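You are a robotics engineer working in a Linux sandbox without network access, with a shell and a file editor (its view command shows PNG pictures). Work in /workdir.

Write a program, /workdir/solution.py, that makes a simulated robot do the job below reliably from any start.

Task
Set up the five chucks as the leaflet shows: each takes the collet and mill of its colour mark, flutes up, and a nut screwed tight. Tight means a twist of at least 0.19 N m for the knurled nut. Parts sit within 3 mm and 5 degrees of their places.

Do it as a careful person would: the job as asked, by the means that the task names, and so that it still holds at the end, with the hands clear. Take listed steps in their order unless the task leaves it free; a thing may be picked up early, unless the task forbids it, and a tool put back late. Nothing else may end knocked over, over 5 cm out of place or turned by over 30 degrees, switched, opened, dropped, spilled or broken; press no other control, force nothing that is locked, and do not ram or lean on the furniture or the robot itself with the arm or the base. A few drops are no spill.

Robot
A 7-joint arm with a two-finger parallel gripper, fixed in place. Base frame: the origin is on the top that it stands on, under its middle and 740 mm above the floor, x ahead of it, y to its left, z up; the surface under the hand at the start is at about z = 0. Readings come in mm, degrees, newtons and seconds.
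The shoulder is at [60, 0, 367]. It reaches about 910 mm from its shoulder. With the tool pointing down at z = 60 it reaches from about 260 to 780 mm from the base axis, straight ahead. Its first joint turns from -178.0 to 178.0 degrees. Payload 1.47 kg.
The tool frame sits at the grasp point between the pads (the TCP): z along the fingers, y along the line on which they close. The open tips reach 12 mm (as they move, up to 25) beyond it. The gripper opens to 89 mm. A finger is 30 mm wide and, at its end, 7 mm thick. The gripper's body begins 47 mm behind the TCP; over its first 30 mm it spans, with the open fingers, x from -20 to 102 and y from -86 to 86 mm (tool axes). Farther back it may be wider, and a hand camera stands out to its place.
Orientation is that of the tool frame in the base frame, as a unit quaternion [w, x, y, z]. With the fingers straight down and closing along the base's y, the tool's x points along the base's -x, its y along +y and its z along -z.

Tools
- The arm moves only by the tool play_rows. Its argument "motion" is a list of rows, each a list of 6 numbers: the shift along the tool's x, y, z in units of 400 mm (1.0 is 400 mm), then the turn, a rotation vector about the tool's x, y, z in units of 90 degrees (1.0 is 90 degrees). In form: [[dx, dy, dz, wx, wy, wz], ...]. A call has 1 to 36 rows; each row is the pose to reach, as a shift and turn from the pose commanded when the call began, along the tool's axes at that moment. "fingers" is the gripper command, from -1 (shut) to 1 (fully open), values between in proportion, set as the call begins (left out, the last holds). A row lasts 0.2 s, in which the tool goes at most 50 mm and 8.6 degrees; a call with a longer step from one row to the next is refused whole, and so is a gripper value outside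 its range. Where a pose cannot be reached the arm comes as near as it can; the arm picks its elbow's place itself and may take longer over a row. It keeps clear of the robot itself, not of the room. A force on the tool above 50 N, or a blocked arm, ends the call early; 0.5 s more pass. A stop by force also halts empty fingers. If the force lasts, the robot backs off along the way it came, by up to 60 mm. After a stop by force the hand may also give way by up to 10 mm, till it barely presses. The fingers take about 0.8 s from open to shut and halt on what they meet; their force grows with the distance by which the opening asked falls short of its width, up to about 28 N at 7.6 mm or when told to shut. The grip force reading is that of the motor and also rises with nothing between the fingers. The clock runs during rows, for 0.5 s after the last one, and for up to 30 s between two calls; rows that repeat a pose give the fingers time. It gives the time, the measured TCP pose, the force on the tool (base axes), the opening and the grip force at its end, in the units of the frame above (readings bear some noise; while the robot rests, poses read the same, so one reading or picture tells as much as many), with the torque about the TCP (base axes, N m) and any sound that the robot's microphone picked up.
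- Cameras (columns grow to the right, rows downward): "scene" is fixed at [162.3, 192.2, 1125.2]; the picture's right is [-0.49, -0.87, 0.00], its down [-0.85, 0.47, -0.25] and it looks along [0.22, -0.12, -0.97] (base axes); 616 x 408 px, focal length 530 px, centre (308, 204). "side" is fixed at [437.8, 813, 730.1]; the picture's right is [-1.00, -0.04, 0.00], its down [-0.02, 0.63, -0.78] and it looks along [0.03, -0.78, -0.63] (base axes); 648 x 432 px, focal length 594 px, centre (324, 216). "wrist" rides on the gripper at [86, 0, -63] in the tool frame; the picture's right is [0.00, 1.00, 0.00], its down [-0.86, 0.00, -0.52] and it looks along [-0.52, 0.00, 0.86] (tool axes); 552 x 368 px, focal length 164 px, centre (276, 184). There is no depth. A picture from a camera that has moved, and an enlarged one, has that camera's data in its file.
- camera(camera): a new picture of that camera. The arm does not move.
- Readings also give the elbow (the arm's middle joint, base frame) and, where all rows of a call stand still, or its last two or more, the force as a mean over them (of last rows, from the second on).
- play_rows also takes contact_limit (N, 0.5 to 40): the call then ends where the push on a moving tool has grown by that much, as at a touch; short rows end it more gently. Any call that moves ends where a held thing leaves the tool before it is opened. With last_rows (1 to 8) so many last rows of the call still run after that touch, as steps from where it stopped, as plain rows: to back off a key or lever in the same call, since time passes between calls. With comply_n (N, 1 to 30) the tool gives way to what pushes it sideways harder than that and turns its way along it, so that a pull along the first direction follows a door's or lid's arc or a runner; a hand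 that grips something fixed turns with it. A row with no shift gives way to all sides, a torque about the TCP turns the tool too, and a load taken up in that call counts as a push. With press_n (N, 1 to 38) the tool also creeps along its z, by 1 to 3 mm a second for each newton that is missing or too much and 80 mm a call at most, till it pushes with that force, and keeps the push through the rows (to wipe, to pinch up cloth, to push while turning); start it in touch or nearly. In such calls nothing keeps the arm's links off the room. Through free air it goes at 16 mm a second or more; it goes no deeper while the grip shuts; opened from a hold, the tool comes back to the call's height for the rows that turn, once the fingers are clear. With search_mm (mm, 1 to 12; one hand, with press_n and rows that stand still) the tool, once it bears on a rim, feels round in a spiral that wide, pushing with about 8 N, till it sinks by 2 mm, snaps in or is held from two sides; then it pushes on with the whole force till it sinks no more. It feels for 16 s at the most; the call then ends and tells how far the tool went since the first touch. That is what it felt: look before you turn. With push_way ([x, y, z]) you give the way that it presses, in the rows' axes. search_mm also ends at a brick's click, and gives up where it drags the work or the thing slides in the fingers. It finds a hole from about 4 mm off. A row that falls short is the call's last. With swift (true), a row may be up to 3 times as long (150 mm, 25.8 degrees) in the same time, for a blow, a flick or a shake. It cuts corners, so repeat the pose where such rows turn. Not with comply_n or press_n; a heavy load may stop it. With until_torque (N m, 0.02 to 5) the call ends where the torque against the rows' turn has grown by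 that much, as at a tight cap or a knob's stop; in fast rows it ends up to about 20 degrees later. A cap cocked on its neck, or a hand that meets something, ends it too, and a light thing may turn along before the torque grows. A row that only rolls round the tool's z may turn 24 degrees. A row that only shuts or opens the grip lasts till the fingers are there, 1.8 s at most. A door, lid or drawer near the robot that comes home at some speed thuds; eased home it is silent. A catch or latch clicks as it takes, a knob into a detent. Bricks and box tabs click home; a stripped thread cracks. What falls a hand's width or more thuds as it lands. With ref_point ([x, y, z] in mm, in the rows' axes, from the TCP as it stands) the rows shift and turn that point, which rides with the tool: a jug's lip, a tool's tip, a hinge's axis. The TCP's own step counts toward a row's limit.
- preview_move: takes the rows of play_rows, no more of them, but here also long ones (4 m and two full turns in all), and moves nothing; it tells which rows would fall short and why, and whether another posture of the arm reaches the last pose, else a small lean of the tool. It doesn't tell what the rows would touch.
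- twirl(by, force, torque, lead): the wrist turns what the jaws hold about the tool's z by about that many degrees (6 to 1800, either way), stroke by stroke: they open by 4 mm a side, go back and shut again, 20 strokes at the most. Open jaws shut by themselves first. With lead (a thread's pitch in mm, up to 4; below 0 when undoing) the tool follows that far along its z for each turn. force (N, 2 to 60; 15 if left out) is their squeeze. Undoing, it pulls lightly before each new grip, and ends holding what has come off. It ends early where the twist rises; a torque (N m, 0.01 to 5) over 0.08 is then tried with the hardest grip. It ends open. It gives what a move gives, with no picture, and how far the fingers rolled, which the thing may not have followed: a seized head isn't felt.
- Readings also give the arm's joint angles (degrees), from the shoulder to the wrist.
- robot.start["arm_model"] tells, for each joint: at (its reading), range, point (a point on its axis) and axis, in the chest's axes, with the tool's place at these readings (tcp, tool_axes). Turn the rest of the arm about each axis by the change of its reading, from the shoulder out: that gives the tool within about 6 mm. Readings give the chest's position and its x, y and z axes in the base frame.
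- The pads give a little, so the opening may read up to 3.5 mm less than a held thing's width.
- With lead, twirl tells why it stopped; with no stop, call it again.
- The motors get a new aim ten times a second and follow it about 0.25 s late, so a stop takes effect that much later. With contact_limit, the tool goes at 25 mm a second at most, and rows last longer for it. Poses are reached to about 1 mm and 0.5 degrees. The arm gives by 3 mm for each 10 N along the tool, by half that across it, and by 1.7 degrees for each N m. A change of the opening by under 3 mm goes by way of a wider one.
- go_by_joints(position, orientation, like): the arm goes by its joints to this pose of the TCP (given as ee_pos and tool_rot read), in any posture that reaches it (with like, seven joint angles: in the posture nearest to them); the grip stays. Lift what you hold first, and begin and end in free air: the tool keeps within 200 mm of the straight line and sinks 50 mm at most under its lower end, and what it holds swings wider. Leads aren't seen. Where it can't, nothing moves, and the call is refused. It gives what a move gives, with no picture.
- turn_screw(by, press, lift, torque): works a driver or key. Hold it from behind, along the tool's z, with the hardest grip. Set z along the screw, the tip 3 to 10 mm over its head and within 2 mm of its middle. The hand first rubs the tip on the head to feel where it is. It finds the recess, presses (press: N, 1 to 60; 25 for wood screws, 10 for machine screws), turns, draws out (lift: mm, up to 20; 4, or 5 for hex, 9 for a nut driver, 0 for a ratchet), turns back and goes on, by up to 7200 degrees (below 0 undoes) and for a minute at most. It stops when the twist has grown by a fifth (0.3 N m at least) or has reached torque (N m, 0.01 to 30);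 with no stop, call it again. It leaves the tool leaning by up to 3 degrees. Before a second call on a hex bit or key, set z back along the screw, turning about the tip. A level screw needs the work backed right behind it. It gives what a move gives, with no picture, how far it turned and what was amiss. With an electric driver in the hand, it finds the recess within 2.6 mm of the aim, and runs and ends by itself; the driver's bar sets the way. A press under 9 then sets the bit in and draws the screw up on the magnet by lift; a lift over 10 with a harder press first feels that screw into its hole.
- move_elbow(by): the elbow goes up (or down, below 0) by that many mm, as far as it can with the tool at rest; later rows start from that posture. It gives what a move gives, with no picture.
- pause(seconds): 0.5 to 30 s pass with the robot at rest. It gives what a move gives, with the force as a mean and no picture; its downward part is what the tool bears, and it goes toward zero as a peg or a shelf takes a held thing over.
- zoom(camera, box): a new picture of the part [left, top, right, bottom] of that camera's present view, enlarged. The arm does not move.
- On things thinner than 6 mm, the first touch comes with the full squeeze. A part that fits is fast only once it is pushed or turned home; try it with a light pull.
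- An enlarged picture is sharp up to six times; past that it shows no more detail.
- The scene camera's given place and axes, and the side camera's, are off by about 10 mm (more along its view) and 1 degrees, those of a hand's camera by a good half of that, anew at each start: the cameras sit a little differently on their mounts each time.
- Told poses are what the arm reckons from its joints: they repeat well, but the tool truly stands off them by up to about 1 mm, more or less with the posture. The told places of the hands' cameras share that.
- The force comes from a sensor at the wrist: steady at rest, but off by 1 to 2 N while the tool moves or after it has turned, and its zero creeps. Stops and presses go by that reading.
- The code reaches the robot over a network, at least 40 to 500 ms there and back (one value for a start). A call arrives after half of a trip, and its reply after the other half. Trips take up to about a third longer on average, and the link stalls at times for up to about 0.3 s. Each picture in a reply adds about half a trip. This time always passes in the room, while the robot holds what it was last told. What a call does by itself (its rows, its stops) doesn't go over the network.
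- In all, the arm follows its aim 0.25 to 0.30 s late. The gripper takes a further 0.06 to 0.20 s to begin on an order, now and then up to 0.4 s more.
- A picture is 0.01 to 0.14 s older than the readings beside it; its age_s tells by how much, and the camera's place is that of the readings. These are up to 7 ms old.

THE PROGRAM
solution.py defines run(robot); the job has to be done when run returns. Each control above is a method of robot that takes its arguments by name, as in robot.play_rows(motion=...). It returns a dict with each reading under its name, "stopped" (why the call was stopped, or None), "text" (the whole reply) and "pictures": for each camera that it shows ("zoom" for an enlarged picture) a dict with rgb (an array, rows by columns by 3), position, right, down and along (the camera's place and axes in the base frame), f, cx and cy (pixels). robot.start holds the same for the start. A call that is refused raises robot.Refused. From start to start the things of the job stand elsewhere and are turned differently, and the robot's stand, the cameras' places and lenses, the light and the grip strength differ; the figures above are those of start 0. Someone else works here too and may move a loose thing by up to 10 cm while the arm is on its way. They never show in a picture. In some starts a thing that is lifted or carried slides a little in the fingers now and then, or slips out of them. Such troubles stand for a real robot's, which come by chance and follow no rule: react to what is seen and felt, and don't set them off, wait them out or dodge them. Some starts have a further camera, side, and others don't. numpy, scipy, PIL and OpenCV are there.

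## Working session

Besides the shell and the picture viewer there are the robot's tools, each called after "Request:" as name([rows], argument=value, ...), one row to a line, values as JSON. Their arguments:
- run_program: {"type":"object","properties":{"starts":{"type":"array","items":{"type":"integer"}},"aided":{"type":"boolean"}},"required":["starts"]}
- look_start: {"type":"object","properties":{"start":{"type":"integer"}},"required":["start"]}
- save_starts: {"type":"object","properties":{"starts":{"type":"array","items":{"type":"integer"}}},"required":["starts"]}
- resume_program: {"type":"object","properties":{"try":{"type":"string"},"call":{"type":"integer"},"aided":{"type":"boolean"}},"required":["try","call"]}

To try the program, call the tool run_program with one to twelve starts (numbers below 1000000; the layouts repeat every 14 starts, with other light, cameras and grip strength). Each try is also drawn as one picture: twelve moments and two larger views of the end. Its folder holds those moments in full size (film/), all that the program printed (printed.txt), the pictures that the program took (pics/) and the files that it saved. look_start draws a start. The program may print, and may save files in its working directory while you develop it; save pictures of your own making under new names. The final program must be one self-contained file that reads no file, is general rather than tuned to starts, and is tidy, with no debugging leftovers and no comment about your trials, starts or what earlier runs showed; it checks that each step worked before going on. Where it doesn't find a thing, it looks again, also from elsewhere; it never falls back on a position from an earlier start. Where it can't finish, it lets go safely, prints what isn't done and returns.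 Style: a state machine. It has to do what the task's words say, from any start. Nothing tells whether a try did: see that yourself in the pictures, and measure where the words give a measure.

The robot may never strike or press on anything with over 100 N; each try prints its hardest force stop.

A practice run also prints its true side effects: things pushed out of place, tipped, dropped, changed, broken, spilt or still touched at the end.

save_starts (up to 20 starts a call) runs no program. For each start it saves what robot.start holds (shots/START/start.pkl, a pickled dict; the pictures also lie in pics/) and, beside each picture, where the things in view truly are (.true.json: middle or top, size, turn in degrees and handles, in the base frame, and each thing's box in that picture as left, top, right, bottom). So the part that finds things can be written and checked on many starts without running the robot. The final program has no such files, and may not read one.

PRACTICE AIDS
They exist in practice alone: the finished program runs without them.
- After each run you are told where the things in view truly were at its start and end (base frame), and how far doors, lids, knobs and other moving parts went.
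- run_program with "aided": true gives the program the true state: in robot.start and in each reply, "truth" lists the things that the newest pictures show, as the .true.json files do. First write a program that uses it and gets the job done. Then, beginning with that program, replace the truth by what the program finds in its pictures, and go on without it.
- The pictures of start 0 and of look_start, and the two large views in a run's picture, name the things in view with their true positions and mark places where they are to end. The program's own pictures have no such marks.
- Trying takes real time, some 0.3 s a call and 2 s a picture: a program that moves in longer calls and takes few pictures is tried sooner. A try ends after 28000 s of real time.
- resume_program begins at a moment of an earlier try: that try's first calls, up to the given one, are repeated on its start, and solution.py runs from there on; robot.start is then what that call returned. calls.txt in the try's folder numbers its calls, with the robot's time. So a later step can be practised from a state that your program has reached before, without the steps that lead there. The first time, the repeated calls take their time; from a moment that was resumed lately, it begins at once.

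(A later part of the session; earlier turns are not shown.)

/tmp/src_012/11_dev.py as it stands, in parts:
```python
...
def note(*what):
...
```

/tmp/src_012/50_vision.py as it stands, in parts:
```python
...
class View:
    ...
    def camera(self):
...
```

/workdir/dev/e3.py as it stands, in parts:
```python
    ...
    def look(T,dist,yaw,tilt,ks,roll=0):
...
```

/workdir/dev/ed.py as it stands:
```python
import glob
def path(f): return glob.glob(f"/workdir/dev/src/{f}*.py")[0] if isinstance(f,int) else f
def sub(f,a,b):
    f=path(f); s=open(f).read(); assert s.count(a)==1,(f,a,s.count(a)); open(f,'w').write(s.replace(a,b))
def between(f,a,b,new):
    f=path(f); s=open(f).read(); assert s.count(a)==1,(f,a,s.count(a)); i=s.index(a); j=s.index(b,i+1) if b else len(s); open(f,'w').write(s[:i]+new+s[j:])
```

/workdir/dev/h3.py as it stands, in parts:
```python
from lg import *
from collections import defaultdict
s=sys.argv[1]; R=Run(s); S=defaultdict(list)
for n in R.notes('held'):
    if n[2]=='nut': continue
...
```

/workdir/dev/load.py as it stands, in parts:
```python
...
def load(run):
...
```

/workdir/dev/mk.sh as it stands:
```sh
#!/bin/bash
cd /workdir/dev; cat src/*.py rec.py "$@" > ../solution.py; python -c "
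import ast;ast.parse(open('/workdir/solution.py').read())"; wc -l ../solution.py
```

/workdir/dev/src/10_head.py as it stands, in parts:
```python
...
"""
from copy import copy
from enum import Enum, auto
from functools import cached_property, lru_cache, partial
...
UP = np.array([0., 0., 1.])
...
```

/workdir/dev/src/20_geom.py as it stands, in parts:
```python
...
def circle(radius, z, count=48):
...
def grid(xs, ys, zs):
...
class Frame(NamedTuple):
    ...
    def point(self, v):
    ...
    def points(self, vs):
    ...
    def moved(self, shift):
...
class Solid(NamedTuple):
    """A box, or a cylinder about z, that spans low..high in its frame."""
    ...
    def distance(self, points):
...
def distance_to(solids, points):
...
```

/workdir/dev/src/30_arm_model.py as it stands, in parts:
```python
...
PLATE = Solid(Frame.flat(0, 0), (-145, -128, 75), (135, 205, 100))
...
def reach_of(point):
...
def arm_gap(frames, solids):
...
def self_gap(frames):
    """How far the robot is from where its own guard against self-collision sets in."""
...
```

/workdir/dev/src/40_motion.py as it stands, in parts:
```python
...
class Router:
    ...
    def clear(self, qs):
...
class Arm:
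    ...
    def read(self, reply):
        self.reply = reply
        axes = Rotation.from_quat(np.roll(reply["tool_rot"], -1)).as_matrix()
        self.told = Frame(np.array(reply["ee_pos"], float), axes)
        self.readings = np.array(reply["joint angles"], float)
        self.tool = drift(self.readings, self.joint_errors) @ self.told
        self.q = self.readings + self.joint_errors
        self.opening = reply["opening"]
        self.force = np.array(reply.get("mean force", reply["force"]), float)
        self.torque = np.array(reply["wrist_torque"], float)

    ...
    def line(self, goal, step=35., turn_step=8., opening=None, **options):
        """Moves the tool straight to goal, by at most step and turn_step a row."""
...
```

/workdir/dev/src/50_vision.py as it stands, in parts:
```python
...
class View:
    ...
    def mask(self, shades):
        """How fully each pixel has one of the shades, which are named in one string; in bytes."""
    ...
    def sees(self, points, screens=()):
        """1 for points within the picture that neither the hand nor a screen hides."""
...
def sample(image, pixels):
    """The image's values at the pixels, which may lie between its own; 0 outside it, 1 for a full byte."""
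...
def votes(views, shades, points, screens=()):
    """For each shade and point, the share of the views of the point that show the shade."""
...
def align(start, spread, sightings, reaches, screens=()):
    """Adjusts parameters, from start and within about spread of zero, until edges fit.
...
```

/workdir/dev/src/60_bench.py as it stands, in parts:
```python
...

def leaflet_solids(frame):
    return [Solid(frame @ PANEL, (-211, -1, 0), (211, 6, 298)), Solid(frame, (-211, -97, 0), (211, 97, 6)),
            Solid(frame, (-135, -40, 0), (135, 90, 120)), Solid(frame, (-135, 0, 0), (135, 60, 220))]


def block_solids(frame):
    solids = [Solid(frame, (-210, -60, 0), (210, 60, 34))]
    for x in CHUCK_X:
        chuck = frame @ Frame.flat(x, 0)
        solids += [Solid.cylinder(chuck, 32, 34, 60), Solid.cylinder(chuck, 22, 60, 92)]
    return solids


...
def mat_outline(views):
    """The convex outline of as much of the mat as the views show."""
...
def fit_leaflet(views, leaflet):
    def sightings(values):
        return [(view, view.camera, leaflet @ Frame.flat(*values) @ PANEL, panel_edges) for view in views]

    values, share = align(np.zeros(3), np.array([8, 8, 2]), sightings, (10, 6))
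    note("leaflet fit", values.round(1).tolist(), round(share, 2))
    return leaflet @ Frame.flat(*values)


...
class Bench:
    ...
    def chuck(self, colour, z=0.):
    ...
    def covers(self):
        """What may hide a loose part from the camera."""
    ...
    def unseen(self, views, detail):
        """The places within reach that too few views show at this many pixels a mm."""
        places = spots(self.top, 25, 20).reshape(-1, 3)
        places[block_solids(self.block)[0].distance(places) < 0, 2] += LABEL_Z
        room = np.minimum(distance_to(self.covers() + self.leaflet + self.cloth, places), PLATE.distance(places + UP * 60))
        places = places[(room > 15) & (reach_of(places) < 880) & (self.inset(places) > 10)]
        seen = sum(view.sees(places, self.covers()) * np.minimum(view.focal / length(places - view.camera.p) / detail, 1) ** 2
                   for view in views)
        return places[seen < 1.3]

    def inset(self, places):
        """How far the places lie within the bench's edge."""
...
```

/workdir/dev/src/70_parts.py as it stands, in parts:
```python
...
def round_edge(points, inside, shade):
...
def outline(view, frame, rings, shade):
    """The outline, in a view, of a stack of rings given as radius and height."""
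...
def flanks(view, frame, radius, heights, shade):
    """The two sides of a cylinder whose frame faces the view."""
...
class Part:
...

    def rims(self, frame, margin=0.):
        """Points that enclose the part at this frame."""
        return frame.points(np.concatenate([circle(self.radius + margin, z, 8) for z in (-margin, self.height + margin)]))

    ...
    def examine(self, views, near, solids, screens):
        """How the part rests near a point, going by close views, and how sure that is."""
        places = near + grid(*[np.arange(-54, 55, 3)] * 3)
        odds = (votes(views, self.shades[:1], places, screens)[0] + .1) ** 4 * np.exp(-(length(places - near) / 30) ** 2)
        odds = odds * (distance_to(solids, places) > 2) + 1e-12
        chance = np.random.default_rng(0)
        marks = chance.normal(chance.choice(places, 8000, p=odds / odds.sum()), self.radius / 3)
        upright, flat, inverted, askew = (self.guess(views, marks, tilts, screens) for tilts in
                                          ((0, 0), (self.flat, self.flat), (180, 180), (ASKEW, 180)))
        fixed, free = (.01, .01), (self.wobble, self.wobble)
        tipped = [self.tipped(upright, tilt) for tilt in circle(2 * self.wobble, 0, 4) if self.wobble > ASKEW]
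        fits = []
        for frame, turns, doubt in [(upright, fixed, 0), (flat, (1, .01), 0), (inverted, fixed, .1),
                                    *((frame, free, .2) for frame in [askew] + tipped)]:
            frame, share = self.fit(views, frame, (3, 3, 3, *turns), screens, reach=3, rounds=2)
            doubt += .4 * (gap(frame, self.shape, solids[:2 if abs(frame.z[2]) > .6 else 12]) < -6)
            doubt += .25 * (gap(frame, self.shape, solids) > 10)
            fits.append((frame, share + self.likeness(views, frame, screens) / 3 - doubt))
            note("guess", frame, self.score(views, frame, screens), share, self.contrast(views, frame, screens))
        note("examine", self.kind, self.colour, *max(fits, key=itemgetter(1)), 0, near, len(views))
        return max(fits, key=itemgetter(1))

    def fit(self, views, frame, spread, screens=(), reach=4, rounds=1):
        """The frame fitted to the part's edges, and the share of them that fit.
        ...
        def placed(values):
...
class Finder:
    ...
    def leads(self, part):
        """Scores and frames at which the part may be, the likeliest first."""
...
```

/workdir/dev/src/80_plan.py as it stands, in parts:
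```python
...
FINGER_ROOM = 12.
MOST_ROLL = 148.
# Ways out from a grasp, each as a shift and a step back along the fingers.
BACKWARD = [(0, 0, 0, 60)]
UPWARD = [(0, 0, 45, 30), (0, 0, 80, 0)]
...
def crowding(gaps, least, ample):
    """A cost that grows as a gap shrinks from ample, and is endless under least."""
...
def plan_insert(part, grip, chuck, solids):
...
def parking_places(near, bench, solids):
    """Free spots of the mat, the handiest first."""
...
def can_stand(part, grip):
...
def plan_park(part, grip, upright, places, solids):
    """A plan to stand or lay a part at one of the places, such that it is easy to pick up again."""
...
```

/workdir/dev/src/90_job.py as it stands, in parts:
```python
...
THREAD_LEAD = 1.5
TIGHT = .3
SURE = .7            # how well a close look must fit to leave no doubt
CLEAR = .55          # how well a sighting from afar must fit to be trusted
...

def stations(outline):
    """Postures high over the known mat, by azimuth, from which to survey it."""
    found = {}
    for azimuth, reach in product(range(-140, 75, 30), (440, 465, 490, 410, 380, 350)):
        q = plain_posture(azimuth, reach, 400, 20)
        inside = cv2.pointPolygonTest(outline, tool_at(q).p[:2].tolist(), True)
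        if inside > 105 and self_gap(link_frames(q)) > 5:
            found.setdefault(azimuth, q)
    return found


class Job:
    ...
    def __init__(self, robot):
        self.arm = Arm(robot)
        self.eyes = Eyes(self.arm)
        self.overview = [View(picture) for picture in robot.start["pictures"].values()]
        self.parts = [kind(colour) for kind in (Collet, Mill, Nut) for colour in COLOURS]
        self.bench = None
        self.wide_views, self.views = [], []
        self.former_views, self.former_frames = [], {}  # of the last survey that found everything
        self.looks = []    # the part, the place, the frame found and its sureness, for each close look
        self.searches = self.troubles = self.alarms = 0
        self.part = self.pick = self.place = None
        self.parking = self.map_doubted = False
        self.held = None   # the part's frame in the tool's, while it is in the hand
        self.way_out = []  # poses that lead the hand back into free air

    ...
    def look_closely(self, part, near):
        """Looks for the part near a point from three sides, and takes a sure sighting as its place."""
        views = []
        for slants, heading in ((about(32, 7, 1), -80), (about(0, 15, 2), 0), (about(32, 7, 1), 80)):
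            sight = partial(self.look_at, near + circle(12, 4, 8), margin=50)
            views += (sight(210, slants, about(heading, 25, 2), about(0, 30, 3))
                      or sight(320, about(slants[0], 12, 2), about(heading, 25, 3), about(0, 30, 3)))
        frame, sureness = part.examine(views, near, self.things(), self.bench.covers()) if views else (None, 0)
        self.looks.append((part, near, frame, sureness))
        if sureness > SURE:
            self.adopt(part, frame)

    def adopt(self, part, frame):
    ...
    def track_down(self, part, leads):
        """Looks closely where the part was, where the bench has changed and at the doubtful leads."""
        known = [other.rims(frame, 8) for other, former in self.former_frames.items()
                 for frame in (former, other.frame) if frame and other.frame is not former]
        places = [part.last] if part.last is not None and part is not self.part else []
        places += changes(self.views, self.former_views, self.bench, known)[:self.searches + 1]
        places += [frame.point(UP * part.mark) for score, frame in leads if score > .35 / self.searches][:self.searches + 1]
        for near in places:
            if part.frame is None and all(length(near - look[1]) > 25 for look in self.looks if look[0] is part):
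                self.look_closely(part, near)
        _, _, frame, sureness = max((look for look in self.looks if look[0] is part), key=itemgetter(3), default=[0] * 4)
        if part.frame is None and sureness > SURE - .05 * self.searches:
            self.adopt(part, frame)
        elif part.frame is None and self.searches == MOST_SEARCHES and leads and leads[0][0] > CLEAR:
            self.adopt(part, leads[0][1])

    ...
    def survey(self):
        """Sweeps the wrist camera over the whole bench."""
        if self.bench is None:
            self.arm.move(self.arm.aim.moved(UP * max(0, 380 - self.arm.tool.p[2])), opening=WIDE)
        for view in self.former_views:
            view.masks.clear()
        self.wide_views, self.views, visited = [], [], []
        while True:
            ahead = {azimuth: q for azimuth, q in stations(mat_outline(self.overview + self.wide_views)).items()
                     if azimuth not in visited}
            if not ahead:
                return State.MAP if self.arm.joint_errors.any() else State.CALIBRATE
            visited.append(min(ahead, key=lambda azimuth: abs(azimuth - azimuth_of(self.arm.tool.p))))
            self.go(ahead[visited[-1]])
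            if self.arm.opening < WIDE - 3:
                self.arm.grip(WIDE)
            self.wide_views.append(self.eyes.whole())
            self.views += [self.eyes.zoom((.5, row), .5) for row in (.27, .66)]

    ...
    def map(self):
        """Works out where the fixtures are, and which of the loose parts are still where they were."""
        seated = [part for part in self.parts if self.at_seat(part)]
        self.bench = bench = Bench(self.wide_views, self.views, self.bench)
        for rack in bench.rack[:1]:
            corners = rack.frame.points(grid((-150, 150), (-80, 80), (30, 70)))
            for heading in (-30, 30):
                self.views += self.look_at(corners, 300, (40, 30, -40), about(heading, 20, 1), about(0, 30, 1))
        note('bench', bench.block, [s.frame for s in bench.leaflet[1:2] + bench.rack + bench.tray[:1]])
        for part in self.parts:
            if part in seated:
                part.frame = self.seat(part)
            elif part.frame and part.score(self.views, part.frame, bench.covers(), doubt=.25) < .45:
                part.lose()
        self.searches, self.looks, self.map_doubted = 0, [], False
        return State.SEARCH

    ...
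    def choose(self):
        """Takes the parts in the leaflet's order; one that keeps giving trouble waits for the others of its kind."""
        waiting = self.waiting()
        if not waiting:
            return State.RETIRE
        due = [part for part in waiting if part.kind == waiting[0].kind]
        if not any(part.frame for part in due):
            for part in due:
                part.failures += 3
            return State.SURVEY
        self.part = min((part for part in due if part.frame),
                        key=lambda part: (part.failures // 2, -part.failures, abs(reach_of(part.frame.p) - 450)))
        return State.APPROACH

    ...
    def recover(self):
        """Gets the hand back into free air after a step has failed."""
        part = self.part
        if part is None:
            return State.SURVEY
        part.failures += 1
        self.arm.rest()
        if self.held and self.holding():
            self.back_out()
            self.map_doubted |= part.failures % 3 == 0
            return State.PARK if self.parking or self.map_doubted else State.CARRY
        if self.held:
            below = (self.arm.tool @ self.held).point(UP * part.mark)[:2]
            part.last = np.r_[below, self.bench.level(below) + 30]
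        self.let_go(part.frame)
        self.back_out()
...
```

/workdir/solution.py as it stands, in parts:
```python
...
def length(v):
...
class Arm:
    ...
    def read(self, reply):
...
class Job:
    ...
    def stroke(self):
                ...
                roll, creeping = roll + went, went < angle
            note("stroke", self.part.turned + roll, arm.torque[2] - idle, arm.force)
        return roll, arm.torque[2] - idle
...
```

```bash
cd /workdir/dev; cat > /tmp/a.py <<'E'
from lg import *
from collections import Counter
import re
T=[];C=Counter();F=[]
for f in sorted(glob.glob('/workdir/runs/0*/log.pkl')):
    if int(f.split('/')[3][:3])<17: continue
    d=pickle.load(open(f,'rb'))
    T+=[n[2:4] for n in d['notes'] if n[1]=='tight']
    F.append(max(length(np.array(l['reply']['force'])) for l in d['log'] if 'force' in l['reply']))
    for l in d['log']:
        for t in l['reply'].get('text','').split('\n'):
            if 'sound' in t or 'hear' in t or 'crack' in t: C[re.sub(r'[\d.]+','#',t)[:70]]+=1
T=np.array(T); print(len(T),np.percentile(T,[0,5,50,95,100],axis=0).round(2).T); print(C); print(np.round(sorted(F)))
E
./py /tmp/a.py
cat > final.py <<'E'
import ast,glob,re,collections
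s=''.join(open(f).read() for f in sorted(glob.glob('/workdir/dev/src/*.py')) if '11_dev' not in f)
L=s.split('\n'); drop=set()
for n in ast.walk(ast.parse(s)):
    if isinstance(n,ast.Expr) and isinstance(n.value,ast.Call) and getattr(n.value.func,'id','')=='note': drop|=set(range(n.lineno-1,n.end_lineno))
s='\n'.join(l for i,l in enumerate(L) if i not in drop).rstrip()+'\n'
open('/workdir/solution.py','w').write(s)
t=ast.parse(s); print(s.count('\n'),'lines')
used=collections.Counter([n.id for n in ast.walk(t) if isinstance(n,ast.Name) and isinstance(n.ctx,ast.Load)]+[n.attr for n in ast.walk(t) if isinstance(n,ast.Attribute) and isinstance(n.ctx,ast.Load)])
for n in ast.walk(t):
    names=[n.name] if isinstance(n,(ast.FunctionDef,ast.ClassDef)) else [n.id] if isinstance(n,ast.Name) else [n.attr] if isinstance(n,ast.Attribute) else [n.asname or n.name] if isinstance(n,ast.alias) else []
    for x in names:
        if not used[x] and not used[x.upper()] and not x.startswith('_'): print('unused',x,n.lineno)
    if isinstance(n,ast.FunctionDef):
        ld={m.id for m in ast.walk(n) if isinstance(m,ast.Name) and isinstance(m.ctx,ast.Load)}
        st={m.id for m in ast.walk(n) if isinstance(m,ast.Name) and isinstance(m.ctx,ast.Store)}|{a.arg for a in n.args.args}
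        if st-ld-{'_','self'}: print('local',n.name,st-ld-{'_','self'})
for i,l in enumerate(s.split('\n')):
    if len(l)>120: print(i+1,len(l),l.strip())
E
python final.py
```

```text
139 [[1058.1 1066.7 1074.  1093.3 1118.5]
 [   0.3    0.3    0.3    0.6    0.8]]
Counter({'heard: thud': 18, 'heard: thud, thud, thud': 1})
[ 4.  5.  5.  5.  5.  6.  6.  7.  7.  7.  7.  7.  8.  8.  9.  9.  9.  9.  9.  9.  9. 10. 11. 12. 13. 13. 13. 13. 14. 15. 16. 17.]
2364 lines
local fit_leaflet {'share'}
local mark_size {'slant'}
local locate_held {'views'}
unused force 450
1000 123 self.tray = [Solid(tray, (-115, -75, 0), (115, 75, 8)), Solid(tray, (-100, -58, 0), (100, 58, 12))] if tray else []
1014 122 return [hole for rack in self.rack[:1] for hole in rack.frame.points(grid(56 * np.arange(-2, 3), (-39, 39), [5]))]
1044 123 room = np.minimum(distance_to(self.covers() + self.leaflet + self.cloth, places), PLATE.distance(places + UP * 60))
1046 126 seen = sum(view.sees(places, self.covers()) * np.minimum(view.focal / length(places - view.camera.p) / detail, 1) ** 2
1159 122 return frame.points(np.concatenate([circle(self.radius + margin, z, 8) for z in (-margin, self.height + margin)]))
1219 122 within, around = (np.array([sample(view.mask(shade), at).mean(-1) for shade in self.shades]) for at in pixels)
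1271 124 lines = np.array([[np.c_[0 * radii, side * (radii + out), heights] for side in (-1, 1)] for out in (-1.5, .7, 2.5)])
1300 121 odds = (votes(views, self.shades[:1], places, screens)[0] + .1) ** 4 * np.exp(-(length(places - near) / 30) ** 2)
1333 125 return self.fit(views, placed(values), spread, screens, reach, rounds - 1) if rounds > 1 else (placed(values), share)
1348 123 return [outline(view, frame, ((16, 30), (16, 35), (12, 40)), shade), round_edge(bore, bore * [2, 2, 1], shade)]
1350 127 return [round_edge(ends, ends * [1, 1, 0] + UP * self.mark, shade), flanks(view, frame, 16, (31.5, 32.5, 33.5), shade)]
1595 121 total = cost[batch] + crowding(self_gap(frames).min(1), 2, 25) + crowding(arm_gap(frames, solids).min(1), 10, 40)
1687 121 cost = length(places - near) + 8 * np.maximum(90 - room, 0) + 5 * np.maximum(np.abs(reach_of(places) - 450) - 140, 0)
1721 126 yield from ((slope + lean, higher, cost + (slope / 40) ** 2) for lean in (-tilt, tilt) if abs(slope + lean) < 146)
1741 122 place = (plan_park(part, grip, can_stand(part, grip), parking_places(part.frame.p, bench, solids), solids)
1789 121 best = min(best, choose(path[:2] + path[-1:], costs + miss + abs(askew) + free[0] / 20, solids), key=cost_of)
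1987 124 places += [frame.point(UP * part.mark) for score, frame in leads if score > .35 / self.searches][:self.searches + 1]
1991 121 _, _, frame, sureness = max((look for look in self.looks if look[0] is part), key=itemgetter(3), default=[0] * 4)
2294 126 if arm.line(touch.moved(UP * 5), contact_limit=3) and arm.line(touch.moved(-UP * 3), step=1, contact_limit=2):
```

```bash
cd /workdir/dev; cat > /tmp/e.py <<'E'
from ed import *
sub(40,'''        self.force = np.array(reply.get("mean force", reply["force"]), float)
''','')
sub(60,'''    values, share = align(np.zeros(3), np.array([8, 8, 2]), sightings, (10, 6))
    note("leaflet fit", values.round(1).tolist(), round(share, 2))
''','''    values, _ = align(np.zeros(3), np.array([8, 8, 2]), sightings, (10, 6))
''')
sub(60,'''        self.tray = [Solid(tray, (-115, -75, 0), (115, 75, 8)), Solid(tray, (-100, -58, 0), (100, 58, 12))] if tray else []
''','''        self.tray = tray_solids(tray) if tray else []
''')
sub(60,'''def block_solids(frame):
''','''def tray_solids(frame):
    """The nuts' tray, and the space that its pegs take up."""
    return [Solid(frame, (-115, -75, 0), (115, 75, 8)), Solid(frame, (-100, -58, 0), (100, 58, 12))]


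def block_solids(frame):
    """The block's base, then the flange and the neck of each chuck."""
''')
sub(60,'''def leaflet_solids(frame):
''','''def leaflet_solids(frame):
    """The leaflet's panel, its foot and the prop behind it."""
''')
sub(60,'''        return [hole for rack in self.rack[:1] for hole in rack.frame.points(grid(56 * np.arange(-2, 3), (-39, 39), [5]))]
''','''        floors = grid(56 * np.arange(-2, 3), (-39, 39), [5])
        return [hole for rack in self.rack[:1] for hole in rack.frame.points(floors)]
''')
between(60,"        room = np.minimum(distance_to(self.covers()","        return places[seen < 1.3]",'''        covers = self.covers()
        room = np.minimum(distance_to(covers + self.leaflet + self.cloth, places), PLATE.distance(places + UP * 60))
        places = places[(room > 15) & (reach_of(places) < 880) & (self.inset(places) > 10)]
        seen = sum(view.sees(places, covers) * np.minimum(view.focal / length(places - view.camera.p) / detail, 1) ** 2
                   for view in views)
''')
sub(70,'''        return frame.points(np.concatenate([circle(self.radius + margin, z, 8) for z in (-margin, self.height + margin)]))
''','''        return frame.points(np.r_[circle(self.radius, 0, 8), circle(self.radius, self.height, 8)])
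''')
sub(70,"def rims(self, frame, margin=0.):","def rims(self, frame):")
sub(70,'''            within, around = (np.array([sample(view.mask(shade), at).mean(-1) for shade in self.shades]) for at in pixels)
''','''            within, around = (np.array([sample(view.mask(shade), at).mean(-1) for shade in self.shades])
                              for at in pixels)
''')
sub(70,'''        lines = np.array([[np.c_[0 * radii, side * (radii + out), heights] for side in (-1, 1)] for out in (-1.5, .7, 2.5)])
''','''        lines = np.array([[np.c_[0 * radii, side * (radii + out), heights] for side in (-1, 1)]
                          for out in (-1.5, .7, 2.5)])
''')
sub(70,'''        odds = (votes(views, self.shades[:1], places, screens)[0] + .1) ** 4 * np.exp(-(length(places - near) / 30) ** 2)
        odds = odds * (distance_to(solids, places) > 2) + 1e-12
''','''        nearness = np.exp(-(length(places - near) / 30) ** 2) * (distance_to(solids, places) > 2)
        odds = (votes(views, self.shades[:1], places, screens)[0] + .1) ** 4 * nearness + 1e-12
''')
sub(70,'''        return self.fit(views, placed(values), spread, screens, reach, rounds - 1) if rounds > 1 else (placed(values), share)
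''','''        if rounds > 1:
            return self.fit(views, placed(values), spread, screens, reach, rounds - 1)
        return placed(values), share
''')
sub(70,'''            return [outline(view, frame, ((16, 30), (16, 35), (12, 40)), shade), round_edge(bore, bore * [2, 2, 1], shade)]
''','''            return [outline(view, frame, ((16, 30), (16, 35), (12, 40)), shade),
                    round_edge(bore, bore * [2, 2, 1], shade)]
''')
sub(70,'''        return [round_edge(ends, ends * [1, 1, 0] + UP * self.mark, shade), flanks(view, frame, 16, (31.5, 32.5, 33.5), shade)]
''','''        return [round_edge(ends, ends * [1, 1, 0] + UP * self.mark, shade),
                flanks(view, frame, 16, (31.5, 32.5, 33.5), shade)]
''')
sub(70,'''        """How the part rests near a point, going by close views, and how sure that is."""
''','''        """How the part rests near a point, going by close views, and how sure that is.

        The solids begin with the bench's top, the block's base and its chucks. A pose is doubted
        if it floats, or sinks into one of these; only a standing part may reach into a chuck.
        """
''')
sub(80,'''        total = cost[batch] + crowding(self_gap(frames).min(1), 2, 25) + crowding(arm_gap(frames, solids).min(1), 10, 40)
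''','''        total = (cost[batch] + crowding(self_gap(frames).min(1), 2, 25)
                 + crowding(arm_gap(frames, solids).min(1), 10, 40))
''')
sub(80,'''    cost = length(places - near) + 8 * np.maximum(90 - room, 0) + 5 * np.maximum(np.abs(reach_of(places) - 450) - 140, 0)
''','''    strain = np.maximum(np.abs(reach_of(places) - EASY_REACH) - 140, 0)
    cost = length(places - near) + 8 * np.maximum(90 - room, 0) + 5 * strain
''')
sub(80,"MOST_ROLL = 148.\n","MOST_ROLL = 148.\nEASY_REACH = 450.\n")
sub(90,'''                        key=lambda part: (part.failures // 2, -part.failures, abs(reach_of(part.frame.p) - 450)))''','''                        key=lambda part: (part.failures // 2, -part.failures, abs(reach_of(part.frame.p) - EASY_REACH)))''')
sub(80,'''            yield from ((slope + lean, higher, cost + (slope / 40) ** 2) for lean in (-tilt, tilt) if abs(slope + lean) < 146)
''','''            for lean in (slope - tilt, slope + tilt):
                if abs(lean) < 146:
                    yield lean, higher, cost + (slope / 40) ** 2
''')
sub(80,'''                place = (plan_park(part, grip, can_stand(part, grip), parking_places(part.frame.p, bench, solids), solids)
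                         if parking else plan_insert(part, grip, chuck, solids))
''','''                if parking:
                    places = parking_places(part.frame.p, bench, solids)
                    place = plan_park(part, grip, can_stand(part, grip), places, solids)
                else:
                    place = plan_insert(part, grip, chuck, solids)
''')
sub(80,'''            best = min(best, choose(path[:2] + path[-1:], costs + miss + abs(askew) + free[0] / 20, solids), key=cost_of)
''','''            costs += miss + abs(askew) + free[0] / 20
            best = min(best, choose(path[:2] + path[-1:], costs, solids), key=cost_of)
''')
between(90,"        places += [frame.point(UP * part.mark) for score","        elif part.frame is None and self.searches == MOST",'''        places += [frame.point(UP * part.mark) for score, frame in leads[:self.searches + 1]
                   if score > .35 / self.searches]
        looks = self.looks[part]
        for near in places:
            if part.frame is None and all(length(near - look.place) > 25 for look in looks):
                self.look_closely(part, near)
        best = max(looks, key=attrgetter("sureness"), default=None)
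        if part.frame is None and best and best.sureness > SURE - .05 * self.searches:
            self.adopt(part, best.frame)
''')
sub(90,"self.looks.append((part, near, frame, sureness))","self.looks[part].append(Look(near, frame, sureness))")
sub(90,"        self.looks = []    # the part, the place, the frame found and its sureness, for each close look\n","        self.looks = defaultdict(list)  # for each part, since the last survey\n")
sub(90,"self.searches, self.looks, self.map_doubted = 0, [], False","self.looks.clear()\n        self.searches, self.map_doubted = 0, False")
sub(10,"from copy import copy\n","from collections import defaultdict\nfrom copy import copy\n")
sub(90,'''def stations(outline):
''','''class Look(NamedTuple):
    """A close look for a part at a place, and what came of it."""
    place: np.ndarray
    frame: Frame
    sureness: float


def stations(outline, offset):
''')
sub(90,"range(-140, 75, 30)","range(offset - 140, 75, 30)")
sub(90,'''            ahead = {azimuth: q for azimuth, q in stations(mat_outline(self.overview + self.wide_views)).items()
                     if azimuth not in visited}
''','''            mat = mat_outline(self.overview + self.wide_views)
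            ahead = {azimuth: q for azimuth, q in stations(mat, self.sweep_offset).items() if azimuth not in visited}
''')
sub(90,"self.searches = self.troubles = self.alarms = 0","self.searches = self.troubles = self.alarms = self.sweep_offset = 0")
sub(90,'''        if part is None:
''','''        if part is None:
            self.sweep_offset = (self.sweep_offset + 10) % 30
''')
sub(90,"def stations(outline, offset):","def stations(mat, offset):")
sub(90,"cv2.pointPolygonTest(outline,","cv2.pointPolygonTest(mat,")
sub(90,'''                if arm.line(touch.moved(UP * 5), contact_limit=3) and arm.line(touch.moved(-UP * 3), step=1, contact_limit=2):
''','''                if (arm.line(touch.moved(UP * 5), contact_limit=3)
                        and arm.line(touch.moved(-UP * 3), step=1, contact_limit=2)):
''')
sub(90,'''TIGHT = .3
''','''TIGHT = .3           # N m, safely over the twist that the task asks for
''')
E
./py /tmp/e.py; grep -n "rims(.*, *[0-9]" src/*.py | grep -v "eyes.on"; python final.py
```

```text
src/90_job.py:184:        known = [other.rims(frame, 8) for other, former in self.former_frames.items()
src/90_job.py:486:        rest = rest.moved(-UP * part.rims(rest)[:, 2].min())
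2404 lines
local mark_size {'slant'}
local locate_held {'views'}
```

```bash
cd /workdir/dev; cat > /tmp/e.py <<'E'
from ed import *
sub(70,'''        return frame.points(np.r_[circle(self.radius, 0, 8), circle(self.radius, self.height, 8)])
''','''        radius = self.radius + margin
        return frame.points(np.r_[circle(radius, -margin, 8), circle(radius, self.height + margin, 8)])
''')
sub(70,"def rims(self, frame):","def rims(self, frame, margin=0.):")
sub(90,'arm.torque[2] - idle, arm.force)','arm.torque[2] - idle)')
E
./py /tmp/e.py; python final.py; grep -n "note\|NOTES\|truth\|pickle\|open(" ../solution.py; grep -n "#" ../solution.py | cut -c1-150 | head -70; sed -n '/^class Job/,/# -- moving/p' ../solution.py
```

```text
2405 lines
local mark_size {'slant'}
local locate_held {'views'}
32:# ---------------------------------------------------------------- geometry
159:# --------------------------------------------------------- model of the arm
329:# ------------------------------------------------------------------ motion
355:    HALT = 15.  # a stopover costs as much as a move by so many degrees
527:# ------------------------------------------------------------------ vision
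532:# In a picture balanced on the mat: the hue, how far from it a shade is full and where it
533:# has faded, then saturation and value, each as: begins, full, still full, faded.
833:# ---------------------------------------------------------------- fixtures
1091:# ------------------------------------------------------------------- parts
1093:ASKEW, LYING = 5., 50.  # tilts of a part
1094:STEEP = 56.             # the most lean with which the hand can stand a part on the mat
1143:    flat = 90.  # its tilt when it lies on its side
1144:    wobble = 2.  # how far off a guess at its tilt may be
1145:    mark = 0.   # how far above its foot lies the middle of what the camera goes by
1146:    tips = 0.   # how far above its foot the fingertips hold it
1147:    shifts = (0, 3.5)  # by how much higher they may hold it
1148:    lift = 0.   # the rise that frees it from a hole or a peg
1149:    seat = 0.   # the height of its foot when it is set into a chuck
1150:    entry = 0.  # the height at which its foot first comes near what is on the chuck
1151:    spare = 22.  # how far over that it is brought, since it may have slid down in the fingers
1157:        self.last = None  # where its mark was when it was lost
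1160:        self.misses = []  # where the hand has tried in vain to grip it
1429:        self.shades = [DARK, DARK + " pale"]  # its top may mirror a lamp
1525:# ---------------------------------------------------------------- planning
1531:# Ways out from a grasp, each as a shift and a step back along the fingers.
1653:    if part.tilt() > LYING:  # the fingertips may brush the ground
1838:# ----------------------------------------------------------------- the job
1840:MOST_FAILURES = 9    # with one part
1841:MOST_TROUBLES = 40   # in all
1842:MOST_ALARMS = 3      # that the block has moved
1843:MOST_SEARCHES = 3    # after one survey
1844:FREE_RUN = 1000.     # a nut runs down freely for nearly three turns
1846:TIGHT = .3           # N m, safely over the twist that the task asks for
1847:SURE = .7            # how well a close look must fit to leave no doubt
1848:CLEAR = .55          # how well a sighting from afar must fit to be trusted
1902:        self.former_views, self.former_frames = [], {}  # of the last survey that found everything
1903:        self.looks = defaultdict(list)  # for each part, since the last survey
1907:        self.held = None   # the part's frame in the tool's, while it is in the hand
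1908:        self.way_out = []  # poses that lead the hand back into free air
1915:            except Exception as trouble:  # whatever has gone wrong, the hand must not be left in the work
1920:    # -- moving and looking
1981:    # -- finding the parts
2046:    # -- the states
class Job:
    """The state machine. Each state is the method of its name and returns the next state."""

    def __init__(self, robot):
        self.arm = Arm(robot)
        self.eyes = Eyes(self.arm)
        self.overview = [View(picture) for picture in robot.start["pictures"].values()]
        self.parts = [kind(colour) for kind in (Collet, Mill, Nut) for colour in COLOURS]
        self.bench = None
        self.wide_views, self.views = [], []
        self.former_views, self.former_frames = [], {}  # of the last survey that found everything
        self.looks = defaultdict(list)  # for each part, since the last survey
        self.searches = self.troubles = self.alarms = self.sweep_offset = 0
        self.part = self.pick = self.place = None
        self.parking = self.map_doubted = False
        self.held = None   # the part's frame in the tool's, while it is in the hand
        self.way_out = []  # poses that lead the hand back into free air

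    def run(self):
        state = State.SURVEY
        while state is not State.END:
            try:
                state = getattr(self, state.name.lower())()
            except Exception as trouble:  # whatever has gone wrong, the hand must not be left in the work
                print(f"{state.name.lower()}: {trouble}")
                self.troubles += 1
                state = State.RECOVER if self.troubles < MOST_TROUBLES else State.RETIRE

    # -- moving and looking
```

```bash
cd /workdir/dev; ./mk.sh hook.py; du -sh /workdir/runs; df -h /workdir | tail -1
```

```text
2497 ../solution.py
3.3G	/workdir/runs
/dev/vda        252G  4.8G   77G   6% /
```

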